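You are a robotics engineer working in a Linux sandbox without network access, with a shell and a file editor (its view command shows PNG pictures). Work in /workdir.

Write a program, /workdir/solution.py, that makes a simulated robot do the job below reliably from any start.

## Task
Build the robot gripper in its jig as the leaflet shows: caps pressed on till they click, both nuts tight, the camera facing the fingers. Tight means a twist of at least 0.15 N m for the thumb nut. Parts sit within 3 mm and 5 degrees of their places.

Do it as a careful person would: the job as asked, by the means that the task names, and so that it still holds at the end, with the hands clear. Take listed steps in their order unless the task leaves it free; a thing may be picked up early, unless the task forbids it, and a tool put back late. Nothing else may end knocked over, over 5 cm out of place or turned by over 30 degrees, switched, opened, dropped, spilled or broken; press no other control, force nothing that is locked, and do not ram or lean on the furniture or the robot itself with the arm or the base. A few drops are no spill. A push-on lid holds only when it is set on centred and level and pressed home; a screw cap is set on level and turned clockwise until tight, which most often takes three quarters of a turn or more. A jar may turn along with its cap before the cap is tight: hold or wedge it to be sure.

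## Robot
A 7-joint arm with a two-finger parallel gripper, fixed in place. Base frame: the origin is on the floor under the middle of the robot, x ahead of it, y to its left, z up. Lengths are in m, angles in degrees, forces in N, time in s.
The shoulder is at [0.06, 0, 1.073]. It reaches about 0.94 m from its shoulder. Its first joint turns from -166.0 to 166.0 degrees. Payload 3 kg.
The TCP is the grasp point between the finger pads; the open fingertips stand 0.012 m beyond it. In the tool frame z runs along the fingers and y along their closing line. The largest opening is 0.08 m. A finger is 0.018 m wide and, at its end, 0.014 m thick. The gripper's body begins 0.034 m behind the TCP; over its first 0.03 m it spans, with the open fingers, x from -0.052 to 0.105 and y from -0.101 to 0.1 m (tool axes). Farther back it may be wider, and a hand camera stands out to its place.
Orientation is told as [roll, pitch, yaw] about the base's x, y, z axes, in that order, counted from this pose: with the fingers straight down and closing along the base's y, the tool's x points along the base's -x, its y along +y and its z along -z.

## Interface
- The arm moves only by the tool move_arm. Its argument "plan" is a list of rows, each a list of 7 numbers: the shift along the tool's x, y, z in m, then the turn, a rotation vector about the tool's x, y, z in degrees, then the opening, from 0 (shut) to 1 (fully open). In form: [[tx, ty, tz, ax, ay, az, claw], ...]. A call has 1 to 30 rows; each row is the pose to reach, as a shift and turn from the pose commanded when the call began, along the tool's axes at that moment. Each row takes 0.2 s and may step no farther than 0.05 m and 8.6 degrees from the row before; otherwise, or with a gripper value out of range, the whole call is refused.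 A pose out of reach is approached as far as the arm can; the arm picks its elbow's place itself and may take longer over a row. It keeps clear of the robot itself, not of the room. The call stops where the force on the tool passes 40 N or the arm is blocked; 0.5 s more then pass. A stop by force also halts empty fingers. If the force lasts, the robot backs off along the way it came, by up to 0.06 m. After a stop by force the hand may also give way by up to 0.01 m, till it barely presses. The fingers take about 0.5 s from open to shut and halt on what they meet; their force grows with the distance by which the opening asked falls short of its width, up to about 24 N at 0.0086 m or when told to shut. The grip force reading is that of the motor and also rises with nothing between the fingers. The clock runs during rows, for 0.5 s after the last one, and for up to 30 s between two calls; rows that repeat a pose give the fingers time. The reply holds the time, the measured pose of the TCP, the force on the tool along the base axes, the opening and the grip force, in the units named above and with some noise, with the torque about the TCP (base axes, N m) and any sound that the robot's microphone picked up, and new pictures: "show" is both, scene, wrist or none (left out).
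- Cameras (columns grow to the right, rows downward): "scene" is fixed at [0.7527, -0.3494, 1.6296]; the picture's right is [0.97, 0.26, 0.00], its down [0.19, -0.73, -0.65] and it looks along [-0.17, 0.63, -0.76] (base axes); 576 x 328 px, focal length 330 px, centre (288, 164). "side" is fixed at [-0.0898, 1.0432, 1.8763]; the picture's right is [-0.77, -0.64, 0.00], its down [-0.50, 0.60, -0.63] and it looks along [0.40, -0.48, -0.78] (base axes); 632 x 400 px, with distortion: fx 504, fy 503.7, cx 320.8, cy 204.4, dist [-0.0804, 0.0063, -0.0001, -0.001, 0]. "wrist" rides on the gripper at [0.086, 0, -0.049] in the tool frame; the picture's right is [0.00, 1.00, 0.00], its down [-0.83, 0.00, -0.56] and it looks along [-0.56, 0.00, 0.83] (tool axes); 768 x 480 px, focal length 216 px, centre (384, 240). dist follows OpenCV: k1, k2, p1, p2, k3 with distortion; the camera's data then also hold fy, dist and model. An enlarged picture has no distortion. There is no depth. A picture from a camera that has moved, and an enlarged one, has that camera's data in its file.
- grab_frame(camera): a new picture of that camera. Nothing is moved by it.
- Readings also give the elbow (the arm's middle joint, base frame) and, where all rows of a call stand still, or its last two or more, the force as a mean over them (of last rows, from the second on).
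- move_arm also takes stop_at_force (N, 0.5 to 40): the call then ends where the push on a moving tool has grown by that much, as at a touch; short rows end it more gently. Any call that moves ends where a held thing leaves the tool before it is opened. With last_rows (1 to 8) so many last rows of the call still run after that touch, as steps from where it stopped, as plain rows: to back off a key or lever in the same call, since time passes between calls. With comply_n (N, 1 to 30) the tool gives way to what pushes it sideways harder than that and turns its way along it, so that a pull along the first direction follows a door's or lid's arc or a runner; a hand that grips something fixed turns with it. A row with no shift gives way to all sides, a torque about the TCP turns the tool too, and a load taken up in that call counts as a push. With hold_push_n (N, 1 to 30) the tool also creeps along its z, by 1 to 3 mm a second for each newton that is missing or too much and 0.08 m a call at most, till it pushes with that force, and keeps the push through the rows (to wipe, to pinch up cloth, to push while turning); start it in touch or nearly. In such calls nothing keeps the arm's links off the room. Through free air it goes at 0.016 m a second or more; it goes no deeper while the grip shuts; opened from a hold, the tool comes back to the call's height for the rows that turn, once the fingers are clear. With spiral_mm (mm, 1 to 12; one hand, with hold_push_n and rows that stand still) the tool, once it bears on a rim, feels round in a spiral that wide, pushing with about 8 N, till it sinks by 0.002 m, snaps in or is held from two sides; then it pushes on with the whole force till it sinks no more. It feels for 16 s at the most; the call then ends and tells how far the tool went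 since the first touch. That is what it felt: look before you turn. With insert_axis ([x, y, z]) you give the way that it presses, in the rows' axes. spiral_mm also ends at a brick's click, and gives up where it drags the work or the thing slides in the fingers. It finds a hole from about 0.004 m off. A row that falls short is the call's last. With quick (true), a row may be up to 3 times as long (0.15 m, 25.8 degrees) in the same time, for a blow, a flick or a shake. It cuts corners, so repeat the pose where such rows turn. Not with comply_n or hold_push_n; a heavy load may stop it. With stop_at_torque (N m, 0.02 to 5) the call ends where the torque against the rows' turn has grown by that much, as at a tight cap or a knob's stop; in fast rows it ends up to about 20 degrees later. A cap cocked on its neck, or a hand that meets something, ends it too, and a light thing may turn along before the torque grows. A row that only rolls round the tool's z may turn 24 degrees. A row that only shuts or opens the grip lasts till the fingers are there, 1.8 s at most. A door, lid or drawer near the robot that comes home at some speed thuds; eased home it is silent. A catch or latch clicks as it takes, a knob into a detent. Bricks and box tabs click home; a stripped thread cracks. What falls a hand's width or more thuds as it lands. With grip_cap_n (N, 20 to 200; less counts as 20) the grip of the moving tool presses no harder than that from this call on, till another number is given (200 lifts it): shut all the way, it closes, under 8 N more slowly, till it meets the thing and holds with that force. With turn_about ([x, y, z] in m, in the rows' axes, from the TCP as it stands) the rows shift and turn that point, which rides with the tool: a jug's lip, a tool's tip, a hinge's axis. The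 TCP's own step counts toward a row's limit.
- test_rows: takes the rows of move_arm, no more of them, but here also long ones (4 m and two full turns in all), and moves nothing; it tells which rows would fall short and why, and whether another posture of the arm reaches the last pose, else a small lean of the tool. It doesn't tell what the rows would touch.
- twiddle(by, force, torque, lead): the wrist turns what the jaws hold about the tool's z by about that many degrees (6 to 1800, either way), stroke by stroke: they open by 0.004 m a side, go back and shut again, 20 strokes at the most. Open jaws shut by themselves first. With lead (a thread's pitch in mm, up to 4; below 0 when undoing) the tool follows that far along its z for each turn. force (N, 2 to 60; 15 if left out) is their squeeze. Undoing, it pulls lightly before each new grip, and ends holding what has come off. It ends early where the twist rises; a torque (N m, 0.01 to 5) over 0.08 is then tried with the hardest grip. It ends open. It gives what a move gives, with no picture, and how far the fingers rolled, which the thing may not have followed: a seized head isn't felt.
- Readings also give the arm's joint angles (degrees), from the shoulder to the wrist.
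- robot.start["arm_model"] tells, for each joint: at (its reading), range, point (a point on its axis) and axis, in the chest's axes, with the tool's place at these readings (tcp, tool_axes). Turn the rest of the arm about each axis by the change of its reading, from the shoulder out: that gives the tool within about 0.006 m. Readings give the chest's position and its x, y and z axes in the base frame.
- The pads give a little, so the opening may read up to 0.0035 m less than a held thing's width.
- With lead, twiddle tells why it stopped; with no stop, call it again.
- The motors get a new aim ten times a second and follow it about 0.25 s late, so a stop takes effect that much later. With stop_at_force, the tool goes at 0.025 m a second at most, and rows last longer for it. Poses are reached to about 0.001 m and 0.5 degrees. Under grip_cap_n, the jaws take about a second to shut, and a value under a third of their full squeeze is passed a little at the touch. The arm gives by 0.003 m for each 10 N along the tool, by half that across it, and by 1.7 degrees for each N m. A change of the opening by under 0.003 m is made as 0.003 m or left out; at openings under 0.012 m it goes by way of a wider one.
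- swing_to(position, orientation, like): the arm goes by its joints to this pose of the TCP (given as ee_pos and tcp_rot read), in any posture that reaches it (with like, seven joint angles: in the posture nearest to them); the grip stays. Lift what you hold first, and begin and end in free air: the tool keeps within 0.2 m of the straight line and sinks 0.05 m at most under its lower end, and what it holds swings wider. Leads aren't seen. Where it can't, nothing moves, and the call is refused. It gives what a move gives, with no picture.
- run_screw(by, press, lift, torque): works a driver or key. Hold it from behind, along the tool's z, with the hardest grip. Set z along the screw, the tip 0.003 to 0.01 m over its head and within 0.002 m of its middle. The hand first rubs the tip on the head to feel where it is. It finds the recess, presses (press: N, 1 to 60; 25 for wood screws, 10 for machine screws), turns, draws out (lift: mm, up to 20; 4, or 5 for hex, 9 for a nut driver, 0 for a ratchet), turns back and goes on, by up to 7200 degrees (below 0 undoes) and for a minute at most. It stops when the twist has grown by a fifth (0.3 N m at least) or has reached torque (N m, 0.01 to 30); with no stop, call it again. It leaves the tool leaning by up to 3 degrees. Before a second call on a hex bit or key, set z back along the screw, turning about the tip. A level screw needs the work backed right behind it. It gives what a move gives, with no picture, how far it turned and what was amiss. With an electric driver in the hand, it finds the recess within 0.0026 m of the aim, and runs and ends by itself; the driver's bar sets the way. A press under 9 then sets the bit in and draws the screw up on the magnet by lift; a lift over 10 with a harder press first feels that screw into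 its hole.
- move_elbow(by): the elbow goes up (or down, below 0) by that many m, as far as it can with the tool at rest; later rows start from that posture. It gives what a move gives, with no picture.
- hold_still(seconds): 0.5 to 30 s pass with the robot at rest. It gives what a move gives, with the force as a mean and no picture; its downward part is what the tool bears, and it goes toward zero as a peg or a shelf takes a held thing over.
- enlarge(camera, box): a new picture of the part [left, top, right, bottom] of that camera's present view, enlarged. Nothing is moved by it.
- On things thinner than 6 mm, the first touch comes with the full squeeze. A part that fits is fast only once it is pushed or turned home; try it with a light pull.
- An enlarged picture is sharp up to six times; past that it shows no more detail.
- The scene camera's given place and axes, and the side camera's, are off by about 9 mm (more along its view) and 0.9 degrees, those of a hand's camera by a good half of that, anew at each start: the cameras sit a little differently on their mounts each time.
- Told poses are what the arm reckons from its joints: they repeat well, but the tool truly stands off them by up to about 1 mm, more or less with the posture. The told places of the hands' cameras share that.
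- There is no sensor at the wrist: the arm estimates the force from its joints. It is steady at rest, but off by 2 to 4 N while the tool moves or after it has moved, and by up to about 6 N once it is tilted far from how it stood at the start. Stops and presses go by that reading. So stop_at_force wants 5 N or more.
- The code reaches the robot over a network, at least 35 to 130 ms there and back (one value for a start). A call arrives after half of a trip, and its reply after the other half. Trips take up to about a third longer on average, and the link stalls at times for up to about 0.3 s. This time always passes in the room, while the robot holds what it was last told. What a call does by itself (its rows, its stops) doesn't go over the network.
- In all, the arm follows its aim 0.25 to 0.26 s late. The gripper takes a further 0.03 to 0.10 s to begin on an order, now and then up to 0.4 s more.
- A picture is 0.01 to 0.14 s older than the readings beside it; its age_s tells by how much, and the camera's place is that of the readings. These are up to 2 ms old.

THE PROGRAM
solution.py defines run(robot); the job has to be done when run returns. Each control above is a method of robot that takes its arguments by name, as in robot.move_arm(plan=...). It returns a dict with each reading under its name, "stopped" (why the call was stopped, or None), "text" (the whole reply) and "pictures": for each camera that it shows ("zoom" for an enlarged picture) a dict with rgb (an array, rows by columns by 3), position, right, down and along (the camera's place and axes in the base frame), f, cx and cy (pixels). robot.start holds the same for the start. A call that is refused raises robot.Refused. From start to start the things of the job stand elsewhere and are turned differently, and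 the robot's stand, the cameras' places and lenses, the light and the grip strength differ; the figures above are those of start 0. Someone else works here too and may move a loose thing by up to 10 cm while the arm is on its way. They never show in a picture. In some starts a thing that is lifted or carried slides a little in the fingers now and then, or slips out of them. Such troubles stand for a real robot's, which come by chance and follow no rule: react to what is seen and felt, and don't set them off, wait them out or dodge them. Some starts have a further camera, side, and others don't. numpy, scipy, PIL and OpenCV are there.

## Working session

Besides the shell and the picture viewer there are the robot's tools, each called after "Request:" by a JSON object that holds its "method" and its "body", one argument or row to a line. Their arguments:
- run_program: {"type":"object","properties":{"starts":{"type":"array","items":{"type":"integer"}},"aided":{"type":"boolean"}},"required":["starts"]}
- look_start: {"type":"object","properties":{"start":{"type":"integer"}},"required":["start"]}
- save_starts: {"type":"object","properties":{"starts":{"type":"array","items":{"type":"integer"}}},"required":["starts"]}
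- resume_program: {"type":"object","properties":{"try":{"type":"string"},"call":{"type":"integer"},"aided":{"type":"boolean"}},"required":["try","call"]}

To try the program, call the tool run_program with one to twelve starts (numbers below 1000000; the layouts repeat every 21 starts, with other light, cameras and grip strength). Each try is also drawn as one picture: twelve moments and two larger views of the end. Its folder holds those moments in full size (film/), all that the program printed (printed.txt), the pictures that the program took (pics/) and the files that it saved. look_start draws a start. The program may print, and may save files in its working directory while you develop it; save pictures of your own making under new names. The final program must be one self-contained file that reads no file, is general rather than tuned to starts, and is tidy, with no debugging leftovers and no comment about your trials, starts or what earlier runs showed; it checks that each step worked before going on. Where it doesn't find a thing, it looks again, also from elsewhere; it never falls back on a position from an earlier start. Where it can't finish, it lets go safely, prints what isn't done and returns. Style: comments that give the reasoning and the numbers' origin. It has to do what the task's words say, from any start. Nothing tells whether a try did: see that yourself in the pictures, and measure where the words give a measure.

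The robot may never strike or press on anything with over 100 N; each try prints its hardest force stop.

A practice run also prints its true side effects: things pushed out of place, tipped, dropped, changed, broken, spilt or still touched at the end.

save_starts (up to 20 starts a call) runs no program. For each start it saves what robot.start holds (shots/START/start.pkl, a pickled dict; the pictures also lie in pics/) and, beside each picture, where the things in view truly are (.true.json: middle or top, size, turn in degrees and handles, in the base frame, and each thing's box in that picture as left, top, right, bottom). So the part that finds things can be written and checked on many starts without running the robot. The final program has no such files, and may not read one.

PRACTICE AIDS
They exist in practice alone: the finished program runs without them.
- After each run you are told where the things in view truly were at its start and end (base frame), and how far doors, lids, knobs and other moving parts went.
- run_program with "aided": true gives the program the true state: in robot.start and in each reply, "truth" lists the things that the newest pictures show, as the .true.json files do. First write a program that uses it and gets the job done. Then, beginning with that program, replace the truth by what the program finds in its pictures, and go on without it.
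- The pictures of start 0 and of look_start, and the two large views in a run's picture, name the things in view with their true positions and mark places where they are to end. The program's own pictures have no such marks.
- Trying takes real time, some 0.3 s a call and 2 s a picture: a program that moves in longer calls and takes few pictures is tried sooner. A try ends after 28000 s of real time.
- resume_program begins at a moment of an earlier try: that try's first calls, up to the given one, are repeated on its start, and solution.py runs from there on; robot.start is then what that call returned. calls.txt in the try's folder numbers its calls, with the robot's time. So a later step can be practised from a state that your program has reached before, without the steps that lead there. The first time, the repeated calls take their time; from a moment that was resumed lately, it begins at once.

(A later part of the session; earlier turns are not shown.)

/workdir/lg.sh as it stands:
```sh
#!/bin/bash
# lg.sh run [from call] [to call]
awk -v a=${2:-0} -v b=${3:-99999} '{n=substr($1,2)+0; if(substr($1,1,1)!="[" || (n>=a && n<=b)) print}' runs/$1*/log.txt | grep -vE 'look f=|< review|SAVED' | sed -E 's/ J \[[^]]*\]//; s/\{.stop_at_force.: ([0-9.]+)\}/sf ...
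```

```bash
cd /workdir; ls; wc -l src/*; ./lg.sh 021_start0 | cut -c1-220 | tail -n 150
```

```text
build.sh
cal.pkl
cal0.npy
cal_a.py
dev.py
devwrap.py
jigs.pkl
lg.sh
lib0.py
meas.py
mk.py
mont.py
pfit.pkl
pfit.py
pics
pmodels.py
probes
runs
shots
solution.py
src
start0
t1.py
t10.py
t11.py
t12.py
t2.py
t3.py
t4.py
t5.py
t6.py
t7.py
t8.py
t9.py
truth.py
v
   10 src/00_head.py
  173 src/10_geom.py
  146 src/20_shapes.py
  147 src/30_fit.py
  106 src/40_arm.py
   57 src/50_find.py
  155 src/55_parts.py
  102 src/57_kinds.py
  141 src/60_plan.py
  185 src/70_bench.py
  234 src/80_job.py
 1456 total
[326 842] fit sup 0.88 share 0.81 n 746 x [-0.05 0.48 0.71 -0.04 -0.05 0.05 -0.02 0.18 0.15 0. 0. 0. 0. 0. 0. 0. 0. 0. 0. 0. 0. 0. 0. 0. -0. 0.33 0.17 -0.5 1.21 0.6 ] err
[327 844] mv 6 sf6 t635 [649.9 425.3 842.8] [ 0.1 0.2 135.1] F [-1. -1. -0.2] w31.6 g24 
[328 846] mv 5 sf6 t636 [649.8 425.4 836. ] [ 0.1 0.2 135.6] F [-0.6 -1.5 0.2] w31.6 g24 
[329 851] mv 15 sf8 t640 [650. 425.7 827.2] [ -0.1 0.1 135.2] F [-1.1 -1.9 1.6] w31.6 g24 STOP stopped in row 13: force 
[329 851] < note right pad 6.85 -> None
[330 855] mv 6 sf15 t642 [649.5 425.8 840.4] [ -0.1 0. 135.2] F [ 0.3 -1. -1.4] w31.6 g24 
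[330 855] < insert right pad -> False
[330 855] > put_down .
[331 862] mv 22 t647 [520.3 547.4 769.8] [ 0.2 -0.1 79.8] F [ 1.2 -1.2 0.7] w31.6 g24 
[332 863] mv 1 t648 [519.7 547.3 769.2] [ 0.2 -0.1 79.8] F [ 1.2 -1.1 0.8] w31.6 g24 
[333 864] HELD pad (-9.9, 0, 7, 90) [-0.07 0.06 0.16 -0.08 0.34 -0.14]
[333 864] < refit_held . -> True
[333 864] fit sup 0.98 share 0.93 n 471 x [-0.07 0.06 0.16 -0.08 0.34 -0.14] err [0.11 0.04 0.09 0.17 0.22 0.22]
[334 866] mv 12 sf6 t651 [519.5 547.1 753.6] [-0.2 -0.3 79.3] F [0.6 0.1 2.6] w31.6 g24 
[335 867] mv 1 t652 [519.5 546.8 752.6] [-0.2 -0.3 79.3] F [ 0.7 -0.4 0.9] w41.6 g0 
[336 869] mv 6 sf15 t654 [519.9 546.9 770.7] [-0.2 -0.3 79.3] F [ 0. -0.1 0.1] w41.6 g0 
[336 869] < put_down . -> None
[336 869] > pick pad .
[336 869] < choose pad 1.00 [ 517.94 537.32 734.59 -100. ] . -> grasp(hold (-9.9, 0, 7, 90, 31.4) tool [ -9.9 0. 18.8 180. ] pitch 0 open 41.4 cost 1.9 seat (41.4, 0.9000
[337 870] mv 10 t657 [519.2 546.9 828.4] [ 0.1 0.2 80.3] F [ 0. -0.2 -0.1] w41.6 g0 
[338 871] < refit pad 1.00 [ 517.52 536.95 734.59 -100.54] . () -> ([ 517.52 536.91 734.65 -100.59], 0.94)
[338 871] fit sup 0.94 share 0.81 n 410 x [ 0.04 0.01 0.06 -0.05] err [0.12 0.03 0.2 0.17]
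[338 871] < choose pad 1.00 [ 517.52 536.91 734.65 -100.59] . -> grasp(hold (-9.9, 0, 7, 90, 31.4) tool [ -9.9 0. 18.8 180. ] pitch 0 open 41.4 cost 1.9 seat (41.4, 0.900
[339 874] mv 11 t660 [519.8 546.4 769.6] [ 0.1 0.2 79.4] F [ 0.3 -1.2 0.9] w41.6 g0 
[340 875] mv 7 sf6 t662 [519.4 547.2 752.9] [-0.2 -0.5 79.4] F [ 0.4 -0.9 -0.3] w41.6 g0 
[341 876] < refit pad 1.00 [ 517.52 536.91 734.65 -100.59] . -> ([ 517.65 536.87 734.62 -100.49], 0.98)
[341 876] fit sup 0.98 share 0.92 n 469 x [ 0.01 0.12 -0.03 0.1 ] err [0.12 0.03 0.08 0.19]
[342 877] mv 1 t663 [519.3 547.2 752.9] [-0.2 -0.5 79.4] F [ 0.4 -1. -0.2] w31.6 g24 
[342 877] < pick pad . -> True
[342 877] > insert right pad
[343 883] mv 22 t668 [649.5 423.7 850.7] [ 0.2 0.1 134.9] F [-0.8 -0.6 0.2] w31.6 g24 
[344 884] mv 2 t669 [650.6 423.1 850.5] [ 0.2 0.1 134.8] F [-0.9 -0.3 -0.1] w31.6 g23 
[345 885] HELD pad (-9.9, 0, 7, 90) [-0.29 0.03 -0.1 -0.13 0.23 -0.05]
[345 885] < refit_held . -> True
[345 885] fit sup 0.98 share 0.89 n 392 x [-0.29 0.03 -0.1 -0.13 0.23 -0.05] err [0.13 0.05 0.12 0.2 0.25 0.23]
[345 885] < measure . . -> .
[345 885] fit sup 0.90 share 0.81 n 743 x [ 0.08 0.42 0.87 0. -0.01 0.11 0.06 0.36 -0.22 0. 0. 0. 0. 0. 0. 0. 0. 0. 0. 0. 0. 0. 0. 0. -0. -0.02 -0.18 -0.42 1.15 0.67] err
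[346 888] mv 6 sf6 t672 [649.5 425.6 842.1] [ -0.1 -0.3 135.3] F [-0.8 -1.2 1.5] w31.6 g24 
[347 889] mv 5 sf6 t673 [649.3 425.9 835.5] [ -0.1 -0.3 135.8] F [-0.1 -0.7 0.4] w31.6 g24 
[348 897] mv 14 sf8 t676 [650.4 425.2 827.4] [ 0. -0.3 135.8] F [-0.2 -0.8 1.2] w31.6 g24 STOP stopped in row 13: force 
[348 897] < note right pad 6.73 -> None
[349 899] mv 6 sf15 t678 [650.2 425.5 840.5] [ -0.3 -0.2 135.4] F [-0.8 -0.4 0.5] w31.6 g24 
[350 901] mv 4 t679 [649.7 422.9 850. ] [ -0.3 -0.2 135. ] F [-0.5 -0.8 0.3] w31.6 g24 
[351 902] HELD pad (-9.9, 0, 7, 90) [ 0.02 -0.01 -0.02 -0.02 -0.01 0.04]
[351 902] < refit_held . -> True
[351 902] fit sup 0.99 share 0.93 n 407 x [ 0.02 -0.01 -0.02 -0.02 -0.01 0.04] err [0.13 0.04 0.12 0.2 0.25 0.23]
[351 902] < measure . . -> .
[351 902] fit sup 0.91 share 0.82 n 748 x [ 0.09 0.37 1.07 0.02 0.01 0.17 0.08 0.35 -0.29 0. 0. 0. 0. 0. 0. 0. 0. 0. 0. 0. 0. 0. 0. 0. 0. -0.09 -0.17 -0.52 1.17 0.14] err
[352 904] mv 6 sf6 t682 [650.4 425.1 842.1] [ 0.1 -0.4 135. ] F [-0.6 0.1 0.4] w31.6 g24 
[353 906] mv 5 sf6 t683 [650.6 425.1 835.9] [ -0.3 -0.2 135. ] F [-0.8 0.1 0.5] w31.6 g24 
[354 912] mv 14 sf8 t686 [650.5 425.5 827.3] [ -0.2 -0.2 135.4] F [-1.1 -1. 1.3] w31.6 g24 STOP stopped in row 13: force 
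[354 912] < note right pad 6.42 -> None
[355 914] mv 6 sf15 t688 [650.7 425.8 840.6] [ -0.3 -0.2 135.5] F [-1.1 -0.2 -0.4] w31.6 g24 
[356 915] mv 4 t689 [650.4 423.4 850. ] [ 0. -0.4 134.6] F [-0.5 0.1 -0.1] w31.6 g24 
[357 916] HELD pad (-9.9, 0, 7, 90) [-0.02 0. 0.01 -0.01 -0.07 -0.06]
[357 916] < refit_held . -> True
[357 916] fit sup 0.98 share 0.93 n 410 x [-0.02 0. 0.01 -0.01 -0.07 -0.06] err [0.13 0.05 0.12 0.2 0.26 0.23]
[357 916] < measure . . -> .
[357 916] fit sup 0.85 share 0.82 n 760 x [-0.18 0.68 0.52 -0.04 -0.03 0.09 -0.04 0.17 0.12 0. 0. 0. 0. 0. 0. 0. 0. 0. 0. 0. 0. 0. 0. 0. -0. 0.35 0.16 -0.67 1.15 -0.25] e
[358 919] mv 6 sf6 t692 [651.2 424.8 841.8] [ -0.1 0.1 134.6] F [-0.1 -0.5 0.3] w31.6 g24 
[359 920] mv 5 sf6 t693 [650.2 425.5 835.2] [ -0.1 0.1 134.6] F [ 0.4 -0.9 1.3] w31.6 g24 
[360 927] mv 14 sf8 t696 [650.2 425.2 827.5] [ -0.3 -0.4 134.6] F [-0.2 -0.5 2.7] w31.6 g24 STOP stopped in row 12: force 
[360 927] < note right pad 7.20 -> None
[361 930] mv 6 sf15 t698 [650.8 425.1 839.5] [ -0.3 -0.4 134.6] F [ 0.7 -0.5 0.3] w31.6 g23 
[361 930] < insert right pad -> False
[361 930] > put_down .
[362 937] mv 22 t704 [730.9 278.5 769.4] [-0.3 0. 60.3] F [-0.2 -0.7 1.3] w31.6 g24 
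[363 938] mv 1 t704 [730.8 278.2 768.7] [-0.3 0. 59.8] F [-0.5 -0.8 1. ] w31.6 g24 
[364 939] HELD pad (-9.9, 0, 7, 90) [-0.05 0.04 0.14 -0.08 0.43 -0.12]
[364 939] < refit_held . -> True
[364 939] fit sup 0.99 share 0.95 n 483 x [-0.07 0.05 0.16 -0.09 0.48 -0.14] err [0.12 0.04 0.09 0.18 0.2 0.22]
[365 942] mv 13 sf6 t708 [731.7 278. 752.8] [ 0. -0.4 59.8] F [-0.3 -0.8 4. ] w31.6 g24 
[366 943] mv 1 t709 [731.6 277.8 752.2] [ 0.3 -0.8 59.8] F [-0.3 -1.3 1.7] w41.6 g0 
[367 944] mv 6 sf15 t711 [731.3 277.7 770.4] [ 0.3 -0.7 59.8] F [-0.2 0.7 0.2] w41.6 g0 
[367 944] < put_down . -> None
[367 944] > pick pad .
[367 944] < choose pad 1.00 [ 725.96 269.3 734.59 -120. ] . -> grasp(hold (-9.9, 0, 7, 90, 31.4) tool [ -9.9 0. 18.8 180. ] pitch 0 open 41.4 cost 2.0 seat (41.4, 0.90000
[368 945] mv 10 t713 [731. 278.5 827.7] [-0.3 -0.2 59.8] F [-0.6 -0.4 1.3] w41.6 g0 
[369 947] < refit pad 1.00 [ 726.49 268.96 734.59 -120.1 ] . () -> ([ 726.51 268.99 734.53 -120.14], 0.93)
[369 947] fit sup 0.93 share 0.84 n 427 x [-0.04 0.01 -0.06 -0.04] err [0.15 0.03 0.23 0.2 ]
[369 947] < choose pad 1.00 [ 726.51 268.99 734.53 -120.14] . -> grasp(hold (-9.9, 0, 7, 90, 31.4) tool [ -9.9 0. 18.8 180. ] pitch 0 open 41.4 cost 2.0 seat (41.4, 0.900
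[370 949] mv 11 t717 [731.5 277.4 769.4] [ 0. 0.1 59.8] F [-0.1 -0.9 1. ] w41.6 g0 
[371 951] mv 7 sf6 t719 [731.1 277.4 753.4] [ 0. 0.1 59.8] F [ 0.4 -0.8 2. ] w41.6 g0 
[372 952] < refit pad 1.00 [ 726.51 268.99 734.53 -120.14] . -> ([ 726.58 269.04 734.65 -119.97], 1.00)
[372 952] fit sup 1.00 share 0.94 n 475 x [-0.07 0.01 0.11 0.17] err [0.12 0.03 0.08 0.19]
[373 953] mv 1 t720 [731. 277.4 753.4] [ 0.1 0.1 59.8] F [ 0.4 -0.9 2. ] w31.6 g24 
[373 953] < pick pad . -> True
[373 953] > insert right pad
[374 959] mv 22 t725 [650.6 421.9 851.2] [ 0.1 -0.1 134.9] F [-0.7 -1.4 0.5] w31.2 g24 
[375 961] HELD pad (-9.9, 0, 7, 90) [-1.08 0.04 5.05 -0.06 -4.48 0. ]
[375 961] < refit_held . -> True
[375 961] fit sup 0.98 share 0.91 n 426 x [-1.08 0.04 5.05 -0.06 -4.48 0. ] err [0.16 0.06 0.12 0.2 0.22 0.27]
[375 961] < measure . . -> .
[375 961] fit sup 0.91 share 0.82 n 777 x [ 0.17 0.01 0.81 -0.02 0. 0.15 0.06 0.34 -0.23 0. 0. 0. 0. 0. 0. 0. 0. 0. 0. 0. 0. 0. 0. 0. 0. 0.02 -0.24 -0.54 1.19 0.2 ] err [
[376 964] mv 4 sf6 t728 [650.2 425.6 847.2] [ 0. 4.8 135.4] F [-1.2 -0.9 0.1] w31.2 g25 
[377 966] mv 5 sf6 t730 [650.9 424.2 841.4] [ -0.3 4.3 135.3] F [-0.8 -0.7 0.5] w31.2 g24 
[378 970] mv 16 sf8 t732 [651.2 424.5 838.5] [ -0.3 4.3 135.3] F [-1.3 -0.3 1.8] w31.2 g24 STOP stopped in row 8: force 
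[378 970] < note right pad 13.92 -> None
[379 972] mv 4 sf15 t733 [651.1 424.6 844.5] [ -0.3 4.3 135.3] F [-1.3 -0.1 -0.3] w31.2 g24 
[380 973] mv 4 t734 [650.4 422.5 855.5] [ 0. 4.7 134.8] F [-0.8 -0.3 -0.2] w31.2 g24 
[381 974] HELD pad (-9.9, 0, 7, 90) [ 0.21 -0.02 -0.35 -0. -0.59 0.03]
[381 974] < refit_held . -> True
[381 974] fit sup 0.99 share 0.90 n 342 x [ 0.21 -0.02 -0.35 -0. -0.59 0.03] err [0.16 0.05 0.15 0.21 0.24 0.26]
[381 974] < measure . . -> .
[381 974] fit sup 0.90 share 0.83 n 641 x [ 0.04 0.61 0.36 -0.04 -0.03 0.02 -0. 0.2 0.18 0. 0. 0. 0. 0. 0. 0. 0. 0. 0. 0. 0. 0. 0. 0. -0. 0.15 0.41 -0.54 1.18 0.16] err [
[382 976] mv 6 sf6 t737 [651.1 425.7 846.6] [ 0. 4.7 134.8] F [-0.3 -1.2 0.4] w31.2 g24 
[383 978] mv 5 sf6 t738 [650.5 424.3 840.6] [ 0. 5.3 135.2] F [-0.1 -0.4 -0.4] w31.2 g24 
[384 981] mv 16 sf8 t740 [650.3 425.4 837.8] [ 0. 5.3 135.2] F [ 0. -1. 0.3] w31.2 g24 STOP stopped in row 7: force 
[384 981] < note right pad 14.00 -> None
[385 983] mv 4 sf15 t742 [650.7 425.3 844. ] [ 0. 5.3 135.2] F [-0.8 -0.8 -0.4] w31.2 g24 
[386 985] mv 4 t743 [649.9 422.6 855.6] [ -0.1 5.4 134.7] F [-1.3 0.1 0.1] w31.2 g24 
[387 986] HELD pad (-9.9, 0, 7, 90) [ 0.11 -0.02 -0.12 0.07 -0.19 0.08]
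[387 986] < refit_held . -> True
[387 986] fit sup 1.00 share 0.91 n 344 x [ 0.18 -0.03 -0.19 0.09 -0.26 0.1 ] err [0.18 0.05 0.17 0.21 0.25 0.24]
[387 986] < measure . . -> .
[387 986] fit sup 0.90 share 0.83 n 642 x [ 0.04 0.6 0.45 -0.04 -0.06 0.04 -0.01 0.19 0.13 0. 0. 0. 0. 0. 0. 0. 0. 0. 0. 0. 0. 0. 0. 0. -0. 0.17 0.37 -0.66 1.1 0.07] err 
[388 988] mv 6 sf6 t745 [649.8 425.8 846.6] [ -0.1 5.3 135.2] F [-1.8 -0.8 1.7] w31.2 g24 
[389 990] mv 5 sf6 t747 [651.1 425. 840.5] [ -0.1 5.4 135.2] F [-2.1 -0.7 1.5] w31.2 g24 
[390 994] mv 16 sf8 t749 [651.4 424.5 837.2] [ 0.2 5.2 134.9] F [-1.8 0.1 0.6] w31.2 g24 STOP stopped in row 9: force 
[390 994] < note right pad 13.38 -> None
[391 995] mv 4 sf15 t751 [651.5 424.8 843.9] [ 0.1 5.2 134.9] F [-1.1 0.4 0.1] w31.2 g24 
[391 995] < insert right pad -> False
[391 995] > put_down .
[392 1001] mv 22 t756 [730.4 277.5 774.1] [-0.1 5.3 60. ] F [-1.2 0.2 0.6] w31.2 g25 
[393 1002] HELD pad (-9.9, 0, 7, 90) [-0.14 0.08 0.25 -0.11 0.46 -0.27]
[393 1002] < refit_held . -> True
[393 1002] fit sup 1.00 share 0.96 n 447 x [-0.19 0.09 0.29 -0.16 0.51 -0.33] err [0.14 0.06 0.11 0.19 0.2 0.26]
[394 1005] mv 13 sf6 t760 [730.9 278.1 757.9] [ 0.3 4.9 60.1] F [-0.4 -0.4 1.5] w31.2 g24 STOP stopped in row 13: force 
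[395 1005] mv 1 t761 [730.9 278.1 757.9] [ 0.3 4.9 60. ] F [-0.5 -0.6 1.1] w41.2 g0 
[396 1006] mv 6 sf15 t763 [730.8 277.9 775.8] [ 0.3 4.9 60. ] F [-0.3 -0.1 0. ] w41.2 g0 
[396 1006] < put_down . -> None
[396 1006] > pick pad .
[396 1006] < choose pad 1.00 [ 725.96 269.3 734.59 -120. ] . -> grasp(hold (-9.9, 0, 7, 90, 31.4) tool [ -9.9 0. 18.8 180. ] pitch 0 open 41.4 cost 2.0 seat (41.4, 0.9000
[397 1008] mv 10 t765 [730.9 277.8 828.6] [-0.1 0.1 60. ] F [ 0. -0.2 0.1] w41.2 g0 
[398 1009] < refit pad 1.00 [ 725.72 268.94 734.59 -120.15] . () -> ([ 725.75 268.98 734.51 -120.16], 0.95)
[398 1009] fit sup 0.95 share 0.82 n 417 x [-0.05 0.01 -0.08 -0.01] err [0.14 0.03 0.23 0.2 ]
[398 1009] < choose pad 1.00 [ 725.75 268.98 734.51 -120.16] . -> grasp(hold (-9.9, 0, 7, 90, 31.4) tool [ -9.9 0. 18.8 180. ] pitch 0 open 41.4 cost 2.0 seat (41.4, 0.90
[399 1011] mv 11 t769 [730.2 277.1 768.8] [ 0.2 -0.2 60. ] F [0.4 0.7 1.1] w41.2 g0 
[400 1012] mv 7 sf6 t771 [731. 277.6 753.9] [-0.1 0.1 60. ] F [ 0.3 -0.6 1.2] w41.2 g0 
[401 1013] < refit pad 1.00 [ 725.75 268.98 734.51 -120.16] . -> ([ 725.61 268.84 734.44 -120.1 ], 1.00)
[401 1013] fit sup 1.00 share 0.94 n 475 x [ 0.18 -0.06 -0.06 0.06] err [0.12 0.03 0.08 0.19]
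[402 1014] mv 1 t772 [731. 277.6 754. ] [-0.1 0.1 59.5] F [-0.1 -0.7 0.8] w31.6 g24 
[402 1014] < pick pad . -> True
[402 1014] > insert right pad
[403 1017] mv 22 t775 [702.1 329.9 822.2] [-0.2 0.2 87.1] F [-0.4 0.3 0.5] w0.0 g13 STOP stopped in row 12: the held thing left the tool 
[403 1017] > recover
[404 1018] mv 5 t776 [701.7 329.8 935. ] [-0.1 0.2 87.1] F [ 0. -0.9 -0.1] w80.0 g0 
[405 1020] < recover -> None
[405 1020] > pick pad .
[405 1020] < choose pad 0.76 [769.5 405.31 734.59 140.53] . -> None
```

```bash
cd /workdir; cat src/00_head.py src/10_geom.py src/20_shapes.py
```

```text
import collections
import functools
import math

import cv2
import numpy as np
from scipy.spatial import ConvexHull
from scipy.spatial.transform import Rotation


# ---------------------------------------------------------------- poses
# Inside the program lengths are in mm and angles in degrees; a pose is a 4 x 4 matrix.

def pose(x=0.0, y=0.0, z=0.0, yaw=0.0):
    c, s = math.cos(math.radians(yaw)), math.sin(math.radians(yaw))
    return np.array([[c, -s, 0, x], [s, c, 0, y], [0, 0, 1, z], [0, 0, 0, 1.0]])


def twist(v):
    """The pose of a shift v[:3] and a rotation vector v[3:]."""
    T = np.eye(4)
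    T[:3, :3] = cv2.Rodrigues(np.radians(np.asarray(v[3:6], float)))[0]
    T[:3, 3] = v[:3]
    return T


def untwist(T):
    return np.r_[T[:3, 3], Rotation.from_matrix(T[:3, :3]).as_rotvec(degrees=True)]


def inv(T):
    out = np.eye(4)
    out[:3, :3] = T[:3, :3].T
    out[:3, 3] = -T[:3, :3].T @ T[:3, 3]
    return out


def apply(T, points):
    return np.asarray(points, float) @ T[:3, :3].T + T[:3, 3]


def wrap(angle, period=360.0):
    return (angle + period / 2) % period - period / 2


def yaw_of(T):
    return math.degrees(math.atan2(T[1, 0], T[0, 0]))


def tilt_of(T):
    return math.degrees(math.acos(np.clip(T[2, 2], -1, 1)))


def heading(angle):
    return np.array([math.cos(math.radians(angle)), math.sin(math.radians(angle))])


# ---------------------------------------------------------------- shapes
# A shape is a set of convex solids, each given by its corner points, and of rims (the edges of holes).

def ring(x, y, r, n=24, phase=0.0):
    a = np.radians(phase + np.arange(n) * 360.0 / n)
    return np.c_[x + r * np.cos(a), y + r * np.sin(a)]


def rect(x0, x1, y0, y1):
    return np.array([[x0, y0], [x1, y0], [x1, y1], [x0, y1]], float)


def rounded(outline, r):
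    """A counter-clockwise convex outline with its corners rounded to radius r."""
    outline, out = np.asarray(outline, float), []
    for k, p in enumerate(outline):
        d0, d1 = p - outline[k - 1], outline[(k + 1) % len(outline)] - p
        a0 = math.degrees(math.atan2(-d0[0], d0[1]))
        turn = (math.degrees(math.atan2(-d1[0], d1[1])) - a0) % 360
        centre = p - heading(a0 + turn / 2) * r / math.cos(math.radians(turn / 2))
        out += [centre + r * heading(a0 + turn * t) for t in np.linspace(0, 1, 6)]
    return np.array(out)


def level(outline, z):
    return np.c_[outline, np.full(len(outline), float(z))]


def prism(outline, z0, z1):
    return np.r_[level(outline, z0), level(outline, z1)]


def box(x0, x1, y0, y1, z0, z1):
    return prism(rect(x0, x1, y0, y1), z0, z1)


def rod(x, y, r, z0, z1):
    return prism(ring(x, y, r), z0, z1)


def pin(x, y, r, z0, z1, taper, bevel):
    """A rod whose last `taper` mm narrow by `bevel` mm all round."""
    return np.r_[rod(x, y, r, z0, z1 - taper), level(ring(x, y, r - bevel), z1)]


def lying_rod(r, y0, y1, z):
    return rod(0, z, r, y0, y1)[:, [0, 2, 1]]


class Shape:
    """Solids and rims, with their edges cut into samples that can be looked for in a picture."""

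    def __init__(self, solids, rims=()):
        self.colours = [colour for colour, _ in solids]
        self.solids = [np.asarray(points, float) for _, points in solids]
        self.corners = np.concatenate(self.solids + list(rims))
        self.centres = np.array([(s.min(0) + s.max(0)) / 2 for s in self.solids])
        self.radii = np.array([np.linalg.norm(s - c, axis=1).max() for s, c in zip(self.solids, self.centres)])
        self.planes, edges, first = [], [], 0
        for k, points in enumerate(self.solids):
            hull = ConvexHull(points)
            self.planes.append(np.unique(hull.equations.round(5), axis=0))
            normals = hull.equations[:, :3]
            for i, neighbours in enumerate(hull.neighbors):
                for corner, j in enumerate(neighbours):
                    if j > i and normals[i] @ normals[j] < 0.9999:
                        a, b = np.delete(hull.simplices[i], corner) + first
                        edges.append((a, b, k, normals[i], normals[j]))
            first += len(points)
        for rim in rims:
            for i, p in enumerate(rim):
                j = (i + 1) % len(rim)
                inward = np.cross([0, 0, 1], rim[j] - p)
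                edges.append((first + i, first + j, -1, np.array([0, 0, 1.0]), inward / np.linalg.norm(inward)))
            first += len(rim)
        self._sample(*(np.array(column) for column in zip(*edges)))

    def _sample(self, a, b, owner, n1, n2):
        length = np.linalg.norm(self.corners[b] - self.corners[a], axis=1)
        step = np.clip(np.ptp(self.corners, axis=0).max() / 90, 0.5, 1.5)
        count = np.maximum(1, np.round(length / step)).astype(int)
        e = np.repeat(np.arange(len(a)), count)
        t = (np.concatenate([np.arange(n) for n in count]) + 0.5) / count[e]
        a, b, owner, n1, n2 = a[e], b[e], owner[e], n1[e], n2[e]
        along = self.corners[b] - self.corners[a]
        points = self.corners[a] + along * t[:, None]
        # Where two solids join flush, or one is sunk in the other, there is no edge to be seen.
        cos = (n1 * n2).sum(1, keepdims=True)
        sin = np.sqrt(np.maximum(1 - cos ** 2, 1e-6))
        covered1 = self.contains(points + 0.1 * n1 - 0.1 * (n2 - cos * n1) / sin)
        covered2 = self.contains(points + 0.1 * n2 - 0.1 * (n1 - cos * n2) / sin)
        crease = (covered1 ^ covered2) & self.contains(points + 0.1 * (n1 + n2))
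        keep = (owner < 0) | ~(covered1 | covered2) | crease
        self.ends, self.share, self.owner = np.c_[a, b][keep], t[keep], owner[keep]
        self.points, self.tangents = points[keep], (along / length[e, None])[keep]
        self.n1, self.n2, self.crease = n1[keep], n2[keep], crease[keep]
        self.sharp = cos[keep, 0] < 0.8      # flatter edges belong to a round face and show only in outline

    def contains(self, points, margin=0.0):
        inside = np.zeros(len(points), bool)
        for planes, centre, radius in zip(self.planes, self.centres, self.radii):
            near = np.flatnonzero(((points - centre) ** 2).sum(1) < (radius + margin) ** 2)
            inside[near] |= (points[near] @ planes[:, :3].T + planes[:, 3]).max(1) < margin
        return inside

    def hides(self, eye, points, margin):
        """Which points does this shape, grown by margin, hide from the eye?"""
        rays = points - eye
        reach = np.linalg.norm(rays, axis=1)
        rays = rays / reach[:, None]
        offsets = self.centres - eye
        near = (offsets ** 2).sum(1) - (rays @ offsets.T) ** 2 < (self.radii + abs(margin)) ** 2
        hidden = np.zeros(len(points), bool)
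        for k in np.flatnonzero(near.any(0)):
            if self.colours[k] == "clear":
                continue
            i = np.flatnonzero(near[:, k] & ~hidden)
            planes = self.planes[k]
            slope = rays[i] @ planes[:, :3].T
            cut = (margin - planes[:, :3] @ eye - planes[:, 3]) / np.where(np.abs(slope) < 1e-9, 1e-9, slope)
            enter = np.where(slope <= -1e-9, cut, 0).max(1)
            leave = np.where(slope > -1e-9, cut, np.inf).min(1)
            hidden[i] = (enter < leave) & (enter < reach[i] - 0.3 - 3 * max(margin, 0))
        return hidden


# ---------------------------------------------------------------- the kit
# All sizes were measured from close pictures of the parts. The jig's axes: origin on the table between the two
# gear pivots, y toward the fingertips, x toward the orange side. A part's origin lies in its underside.

LINK = 55.0                                  # from a link's pivot to its pin
LINK_ANGLE = 50.0                            # the angle at which the jig's cradles hold the right-hand links
GEAR_PIVOT, GUIDE_PIVOT = (18.0, 0.0), (10.0, 34.0)
STUD = (42.5, -22.0)
JIG_PINS = ((-40.0, -50.0), (42.0, -50.0))
SLOT = (22.9, 82.7)                          # the middle of a finger's T-slot, from its first hole


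def mirrored(points, side):
    return np.asarray(points, float) * (side, 1, 1)


def jig_shape():
    solids = [("grey", box(-83.9, 83.9, -101, 148.8, 0, 8.3)), ("grey", box(-15.9, 15.9, 22, 42, 8.3, 31.4))]
    for side, (x, y) in zip((-1, 1), JIG_PINS):
        solids += [("grey", box(x - 7.85, x + 7.85, -57.7, 3.7, 8.3, 31.4)),
                   ("steel", pin(x, y, 3, 31.4, 40.8, 2.2, 1.1)),
                   ("grey", mirrored(box(27.25, 38.75, 116.4, 133.7, 8.3, 63), side))]
        for pivot in (GEAR_PIVOT, GUIDE_PIVOT):
            cradle = [box(-5.8, 5.8, -12.2, 12.2, 8.3, 52.8)]
            cradle += [np.r_[box(-5.2, 5.2, 7.75 * s, 12.2 * s, 52.8, 58.1),
                             level(rect(-5.2, 5.2, 8.6 * s, 11.3 * s), 59.3)] for s in (-1, 1)]
            T = pose(*pivot, 0, LINK_ANGLE) @ pose(53.05)
            solids += [("grey", mirrored(apply(T, points), side)) for points in cradle]
    return Shape(solids)


def plate_outline(back):
    return rounded([(-50.95, back), (50.95, back), (50.95, 2), (21, 44.9), (-21, 44.9), (-50.95, 2)], 5.35)


def frame_shape():
    solids = [("black", prism(plate_outline(-60), 0, 8)), ("black", box(-15.6, 15.6, -59.4, -50.75, 8, 29.6)),
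              ("steel", lying_rod(12.1, -73.9, -59.4, 16.3)), ("steel", lying_rod(15.95, -81.6, -73.9, 16.3))]
    for side in (-1, 1):
        for x, y in (GEAR_PIVOT, GUIDE_PIVOT):
            solids += [("black", rod(side * x, y, 6.95, 8, 21.4)), ("steel", pin(side * x, y, 3, 21.4, 49, 2.2, 1.15))]
        x, y = STUD
        solids += [("steel", rod(side * x, y, 4.95, 8, 42)), ("steel", pin(side * x, y, 2.45, 42, 59, 1.4, 1))]
    holes = [level(ring(x, y, 3.4, 8, 22.5), 8) for x, y in JIG_PINS]
    return Shape(solids, holes + [level(rect(-12.4, 28.4, -40.4, -19.6), 8)])


def servo_shape():
    case = np.r_[level(rect(-18.8, 18.8, -8.85, 8.85), 0), box(-19.8, 19.8, -9.85, 9.85, 1.5, 37.75)]
    shaft = np.r_[box(7, 13, -3, 3, 39.3, 48.5), level(rect(8, 12, -2, 2), 50.1)]
    return Shape([("black", case), ("black", box(-25.8, 25.8, -8.8, 8.8, 26.5, 29)),
                  ("black", rod(10, 0, 6.85, 37.75, 39.3)), ("yellow", shaft)])


def teeth(colour, angles, root, pitch, height):
    """Teeth of module 2 that reach 1.8 mm past the pitch circle."""
    flank = np.array([(root - 1, 1.8), (pitch, 1.2), (pitch + 1.8, 0.48)])
    return [(colour, apply(pose(yaw=a), prism(np.r_[flank, flank * (1, -1)], 0, height))) for a in angles]


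def pinion_shape():
    solids = [("yellow", rod(0, 0, 9.5, 0, 9.9)), ("yellow", rod(0, 0, 8, 9.9, 18.7))]
    return Shape(solids + teeth("yellow", range(0, 360, 30), 9.5, 12, 8.6), [level(rect(-3.3, 3.3, -3.3, 3.3), 18.7)])


def link_shape(colour, tooth_angles=()):
    solids = [(colour, prism(np.r_[ring(0, 0, 6.95), ring(LINK, 0, 6.95)], 0, 9.75)),
              (colour, rod(0, 0, 7.03, 9.75, 20)), ("steel", pin(LINK, 0, 4, 9.75, 27, 2.1, 1.2))]
    if tooth_angles:
        solids += [(colour, rod(0, 0, 15.4, 0, 9.75))] + teeth(colour, tooth_angles, 15.4, 18, 9.5)
    return Shape(solids, [level(ring(0, 0, 3.15), 20)])


def finger_shape(colour, side):
    """The blue finger (side 1) or its mirror image, the orange one (side -1)."""
    solids = [prism(np.r_[ring(0, 0, 8), ring(8, 34, 8)], 0, 10),
              prism(np.r_[ring(8, 34, 8), ring(21.3, 66.1, 8)], 0, 10),
              box(13.4, 29.15, 65.8, 99.5, 0, 2.8), box(13.4, 20, 65.8, 99.5, 2.8, 16.9)]
    for end, s in ((65.8, -1), (99.5, 1)):
        solids += [box(20, 26, end, SLOT[1] + 9.3 * s, 2.8, 16.9), box(26, 29.15, end, SLOT[1] + 5.4 * s, 2.8, 16.9)]
    holes = [level(ring(side * x, y, 4.6, 8, 22.5), 10) for x, y in ((0, 0), (8, 34))]
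    return Shape([(colour, mirrored(points, side)) for points in solids], holes)


def pad_shape():
    """The origin is under the middle of the T-foot; the ribbed red face looks along -x."""
    foot = np.r_[box(-2.5, 2.5, -9, 9, 1.8, 18.2), box(-1.65, 1.65, -8.15, 8.15, 0, 20)]
    ribs = [("red", box(-13.7, -12.8, y - 1.1, y + 1.1, 1, 19)) for y in np.linspace(-12.3, 12.3, 6)]
    return Shape([("red", box(-12.8, -7, -15.7, 15.7, 0.3, 19.7)), ("black", box(-7, -2.5, -4.1, 4.1, 0, 20)),
                  ("black", foot)] + ribs)


def cap_shape():
    return Shape([("black", np.r_[rod(0, 0, 7.97, 0, 10.8), level(ring(0, 0, 7.65), 11.55),
                                  level(ring(0, 0, 6.9), 11.9)])])


def cover_shape():
    holes = [level(ring(side * x, y, r, 8, 22.5), 5.9) for side in (-1, 1)
             for (x, y), r in ((GEAR_PIVOT, 3.9), (GUIDE_PIVOT, 3.9), (STUD, 3.3))]
    return Shape([("clear", prism(plate_outline(-42), 0, 5.9)), ("black", box(-12.8, 12.8, 8.2, 25.85, 5.9, 19.85))],
                 holes + [level(rect(-6.4, 6.4, 12.65, 21.4), 19.85)])


def camera_shape():
    """The lens looks along y."""
    case = [level(rounded(rect(-14.95 + inset, 14.95 - inset, -9 + inset, 9 - inset), 2.02 - inset), z)
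            for inset, rise in ((2, 0), (1, 0.27), (0.27, 1), (0, 2)) for z in (11.85 + rise, 36.1 - rise)]
    peg = np.r_[level(rect(-5.2, 5.2, -3.1, 3.1), 0), box(-6, 6, -4, 4, 1.5, 11.85)]
    return Shape([("teal", np.concatenate(case)), ("black", lying_rod(7.9, 9, 14.8, 24.1)), ("black", peg)])


def nut_shape():
    """Shiny brass: the top looks yellow from anywhere, the sides may be almost black."""
    wheel = np.r_[rod(0, 0, 10.8, 3.9, 12.7), rod(0, 0, 10.1, 3.2, 13.5)]
    return Shape([("brass", wheel), ("brass", rod(0, 0, 6.3, 0, 3.2)), ("yellow", rod(0, 0, 9.9, 13.1, 13.3))],
                 [level(ring(0, 0, 2.7), 13.5)])


def holder_shape():
    """A small stand that is screwed to the table and takes no part in the job."""
    return Shape([("grey", box(-34.9, 34.9, -19.85, 19.85, 0, 7.55)), ("grey", box(-13.95, 13.95, -10.9, 10.9, 7.55, 21.7))],
                 [level(rect(-6.6, 6.6, -4.6, 4.6), 21.7)])


def board_shape(width):
    """A sheet 297 mm high (A3 or A4) that leans back by 30 degrees; the origin is under its lower edge."""
    strips = [box(-width / 2, width / 2, 0, 2, z, z + 27) for z in range(0, 297, 27)]
    return Shape([("white", apply(twist([0, 0, 6, -30, 0, 0]), strip)) for strip in strips])


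def spool_shape():
    return Shape([("black", rod(0, 0, 100, z, z + 4)) for z in (0, 64, 128)] + [("white", rod(0, 0, 90, 4, 128))])


@functools.lru_cache(maxsize=64)
def jaws_shape(width):
    """The robot's own fingers at this opening and the body behind them, in the tool's axes."""
    tip = [np.r_[level(rect(-8.75, 8.75, 0, 8.15), -5.45), level(rect(-5.75, 5.75, 0, 10.9), 12)],
           np.r_[level(rect(-9.85, 9.85, 8.15, 14.2), -5.45), level(rect(-5.8, 5.8, 10.9, 14.95), 12)],
           np.r_[level(rect(-9.85, 9.85, 8.15, 14.2), -5.45), level(rect(-10.15, 10.15, 19.2, 27.9), -26)]]
    return Shape([(colour, (points + (0, width / 2, 0)) * (1, side, 1))
                  for side in (-1, 1) for colour, points in zip(("black", "grey", "grey"), tip)]
                 + [("grey", box(-20, 20, -100, 100, -60, -34.3))])
```

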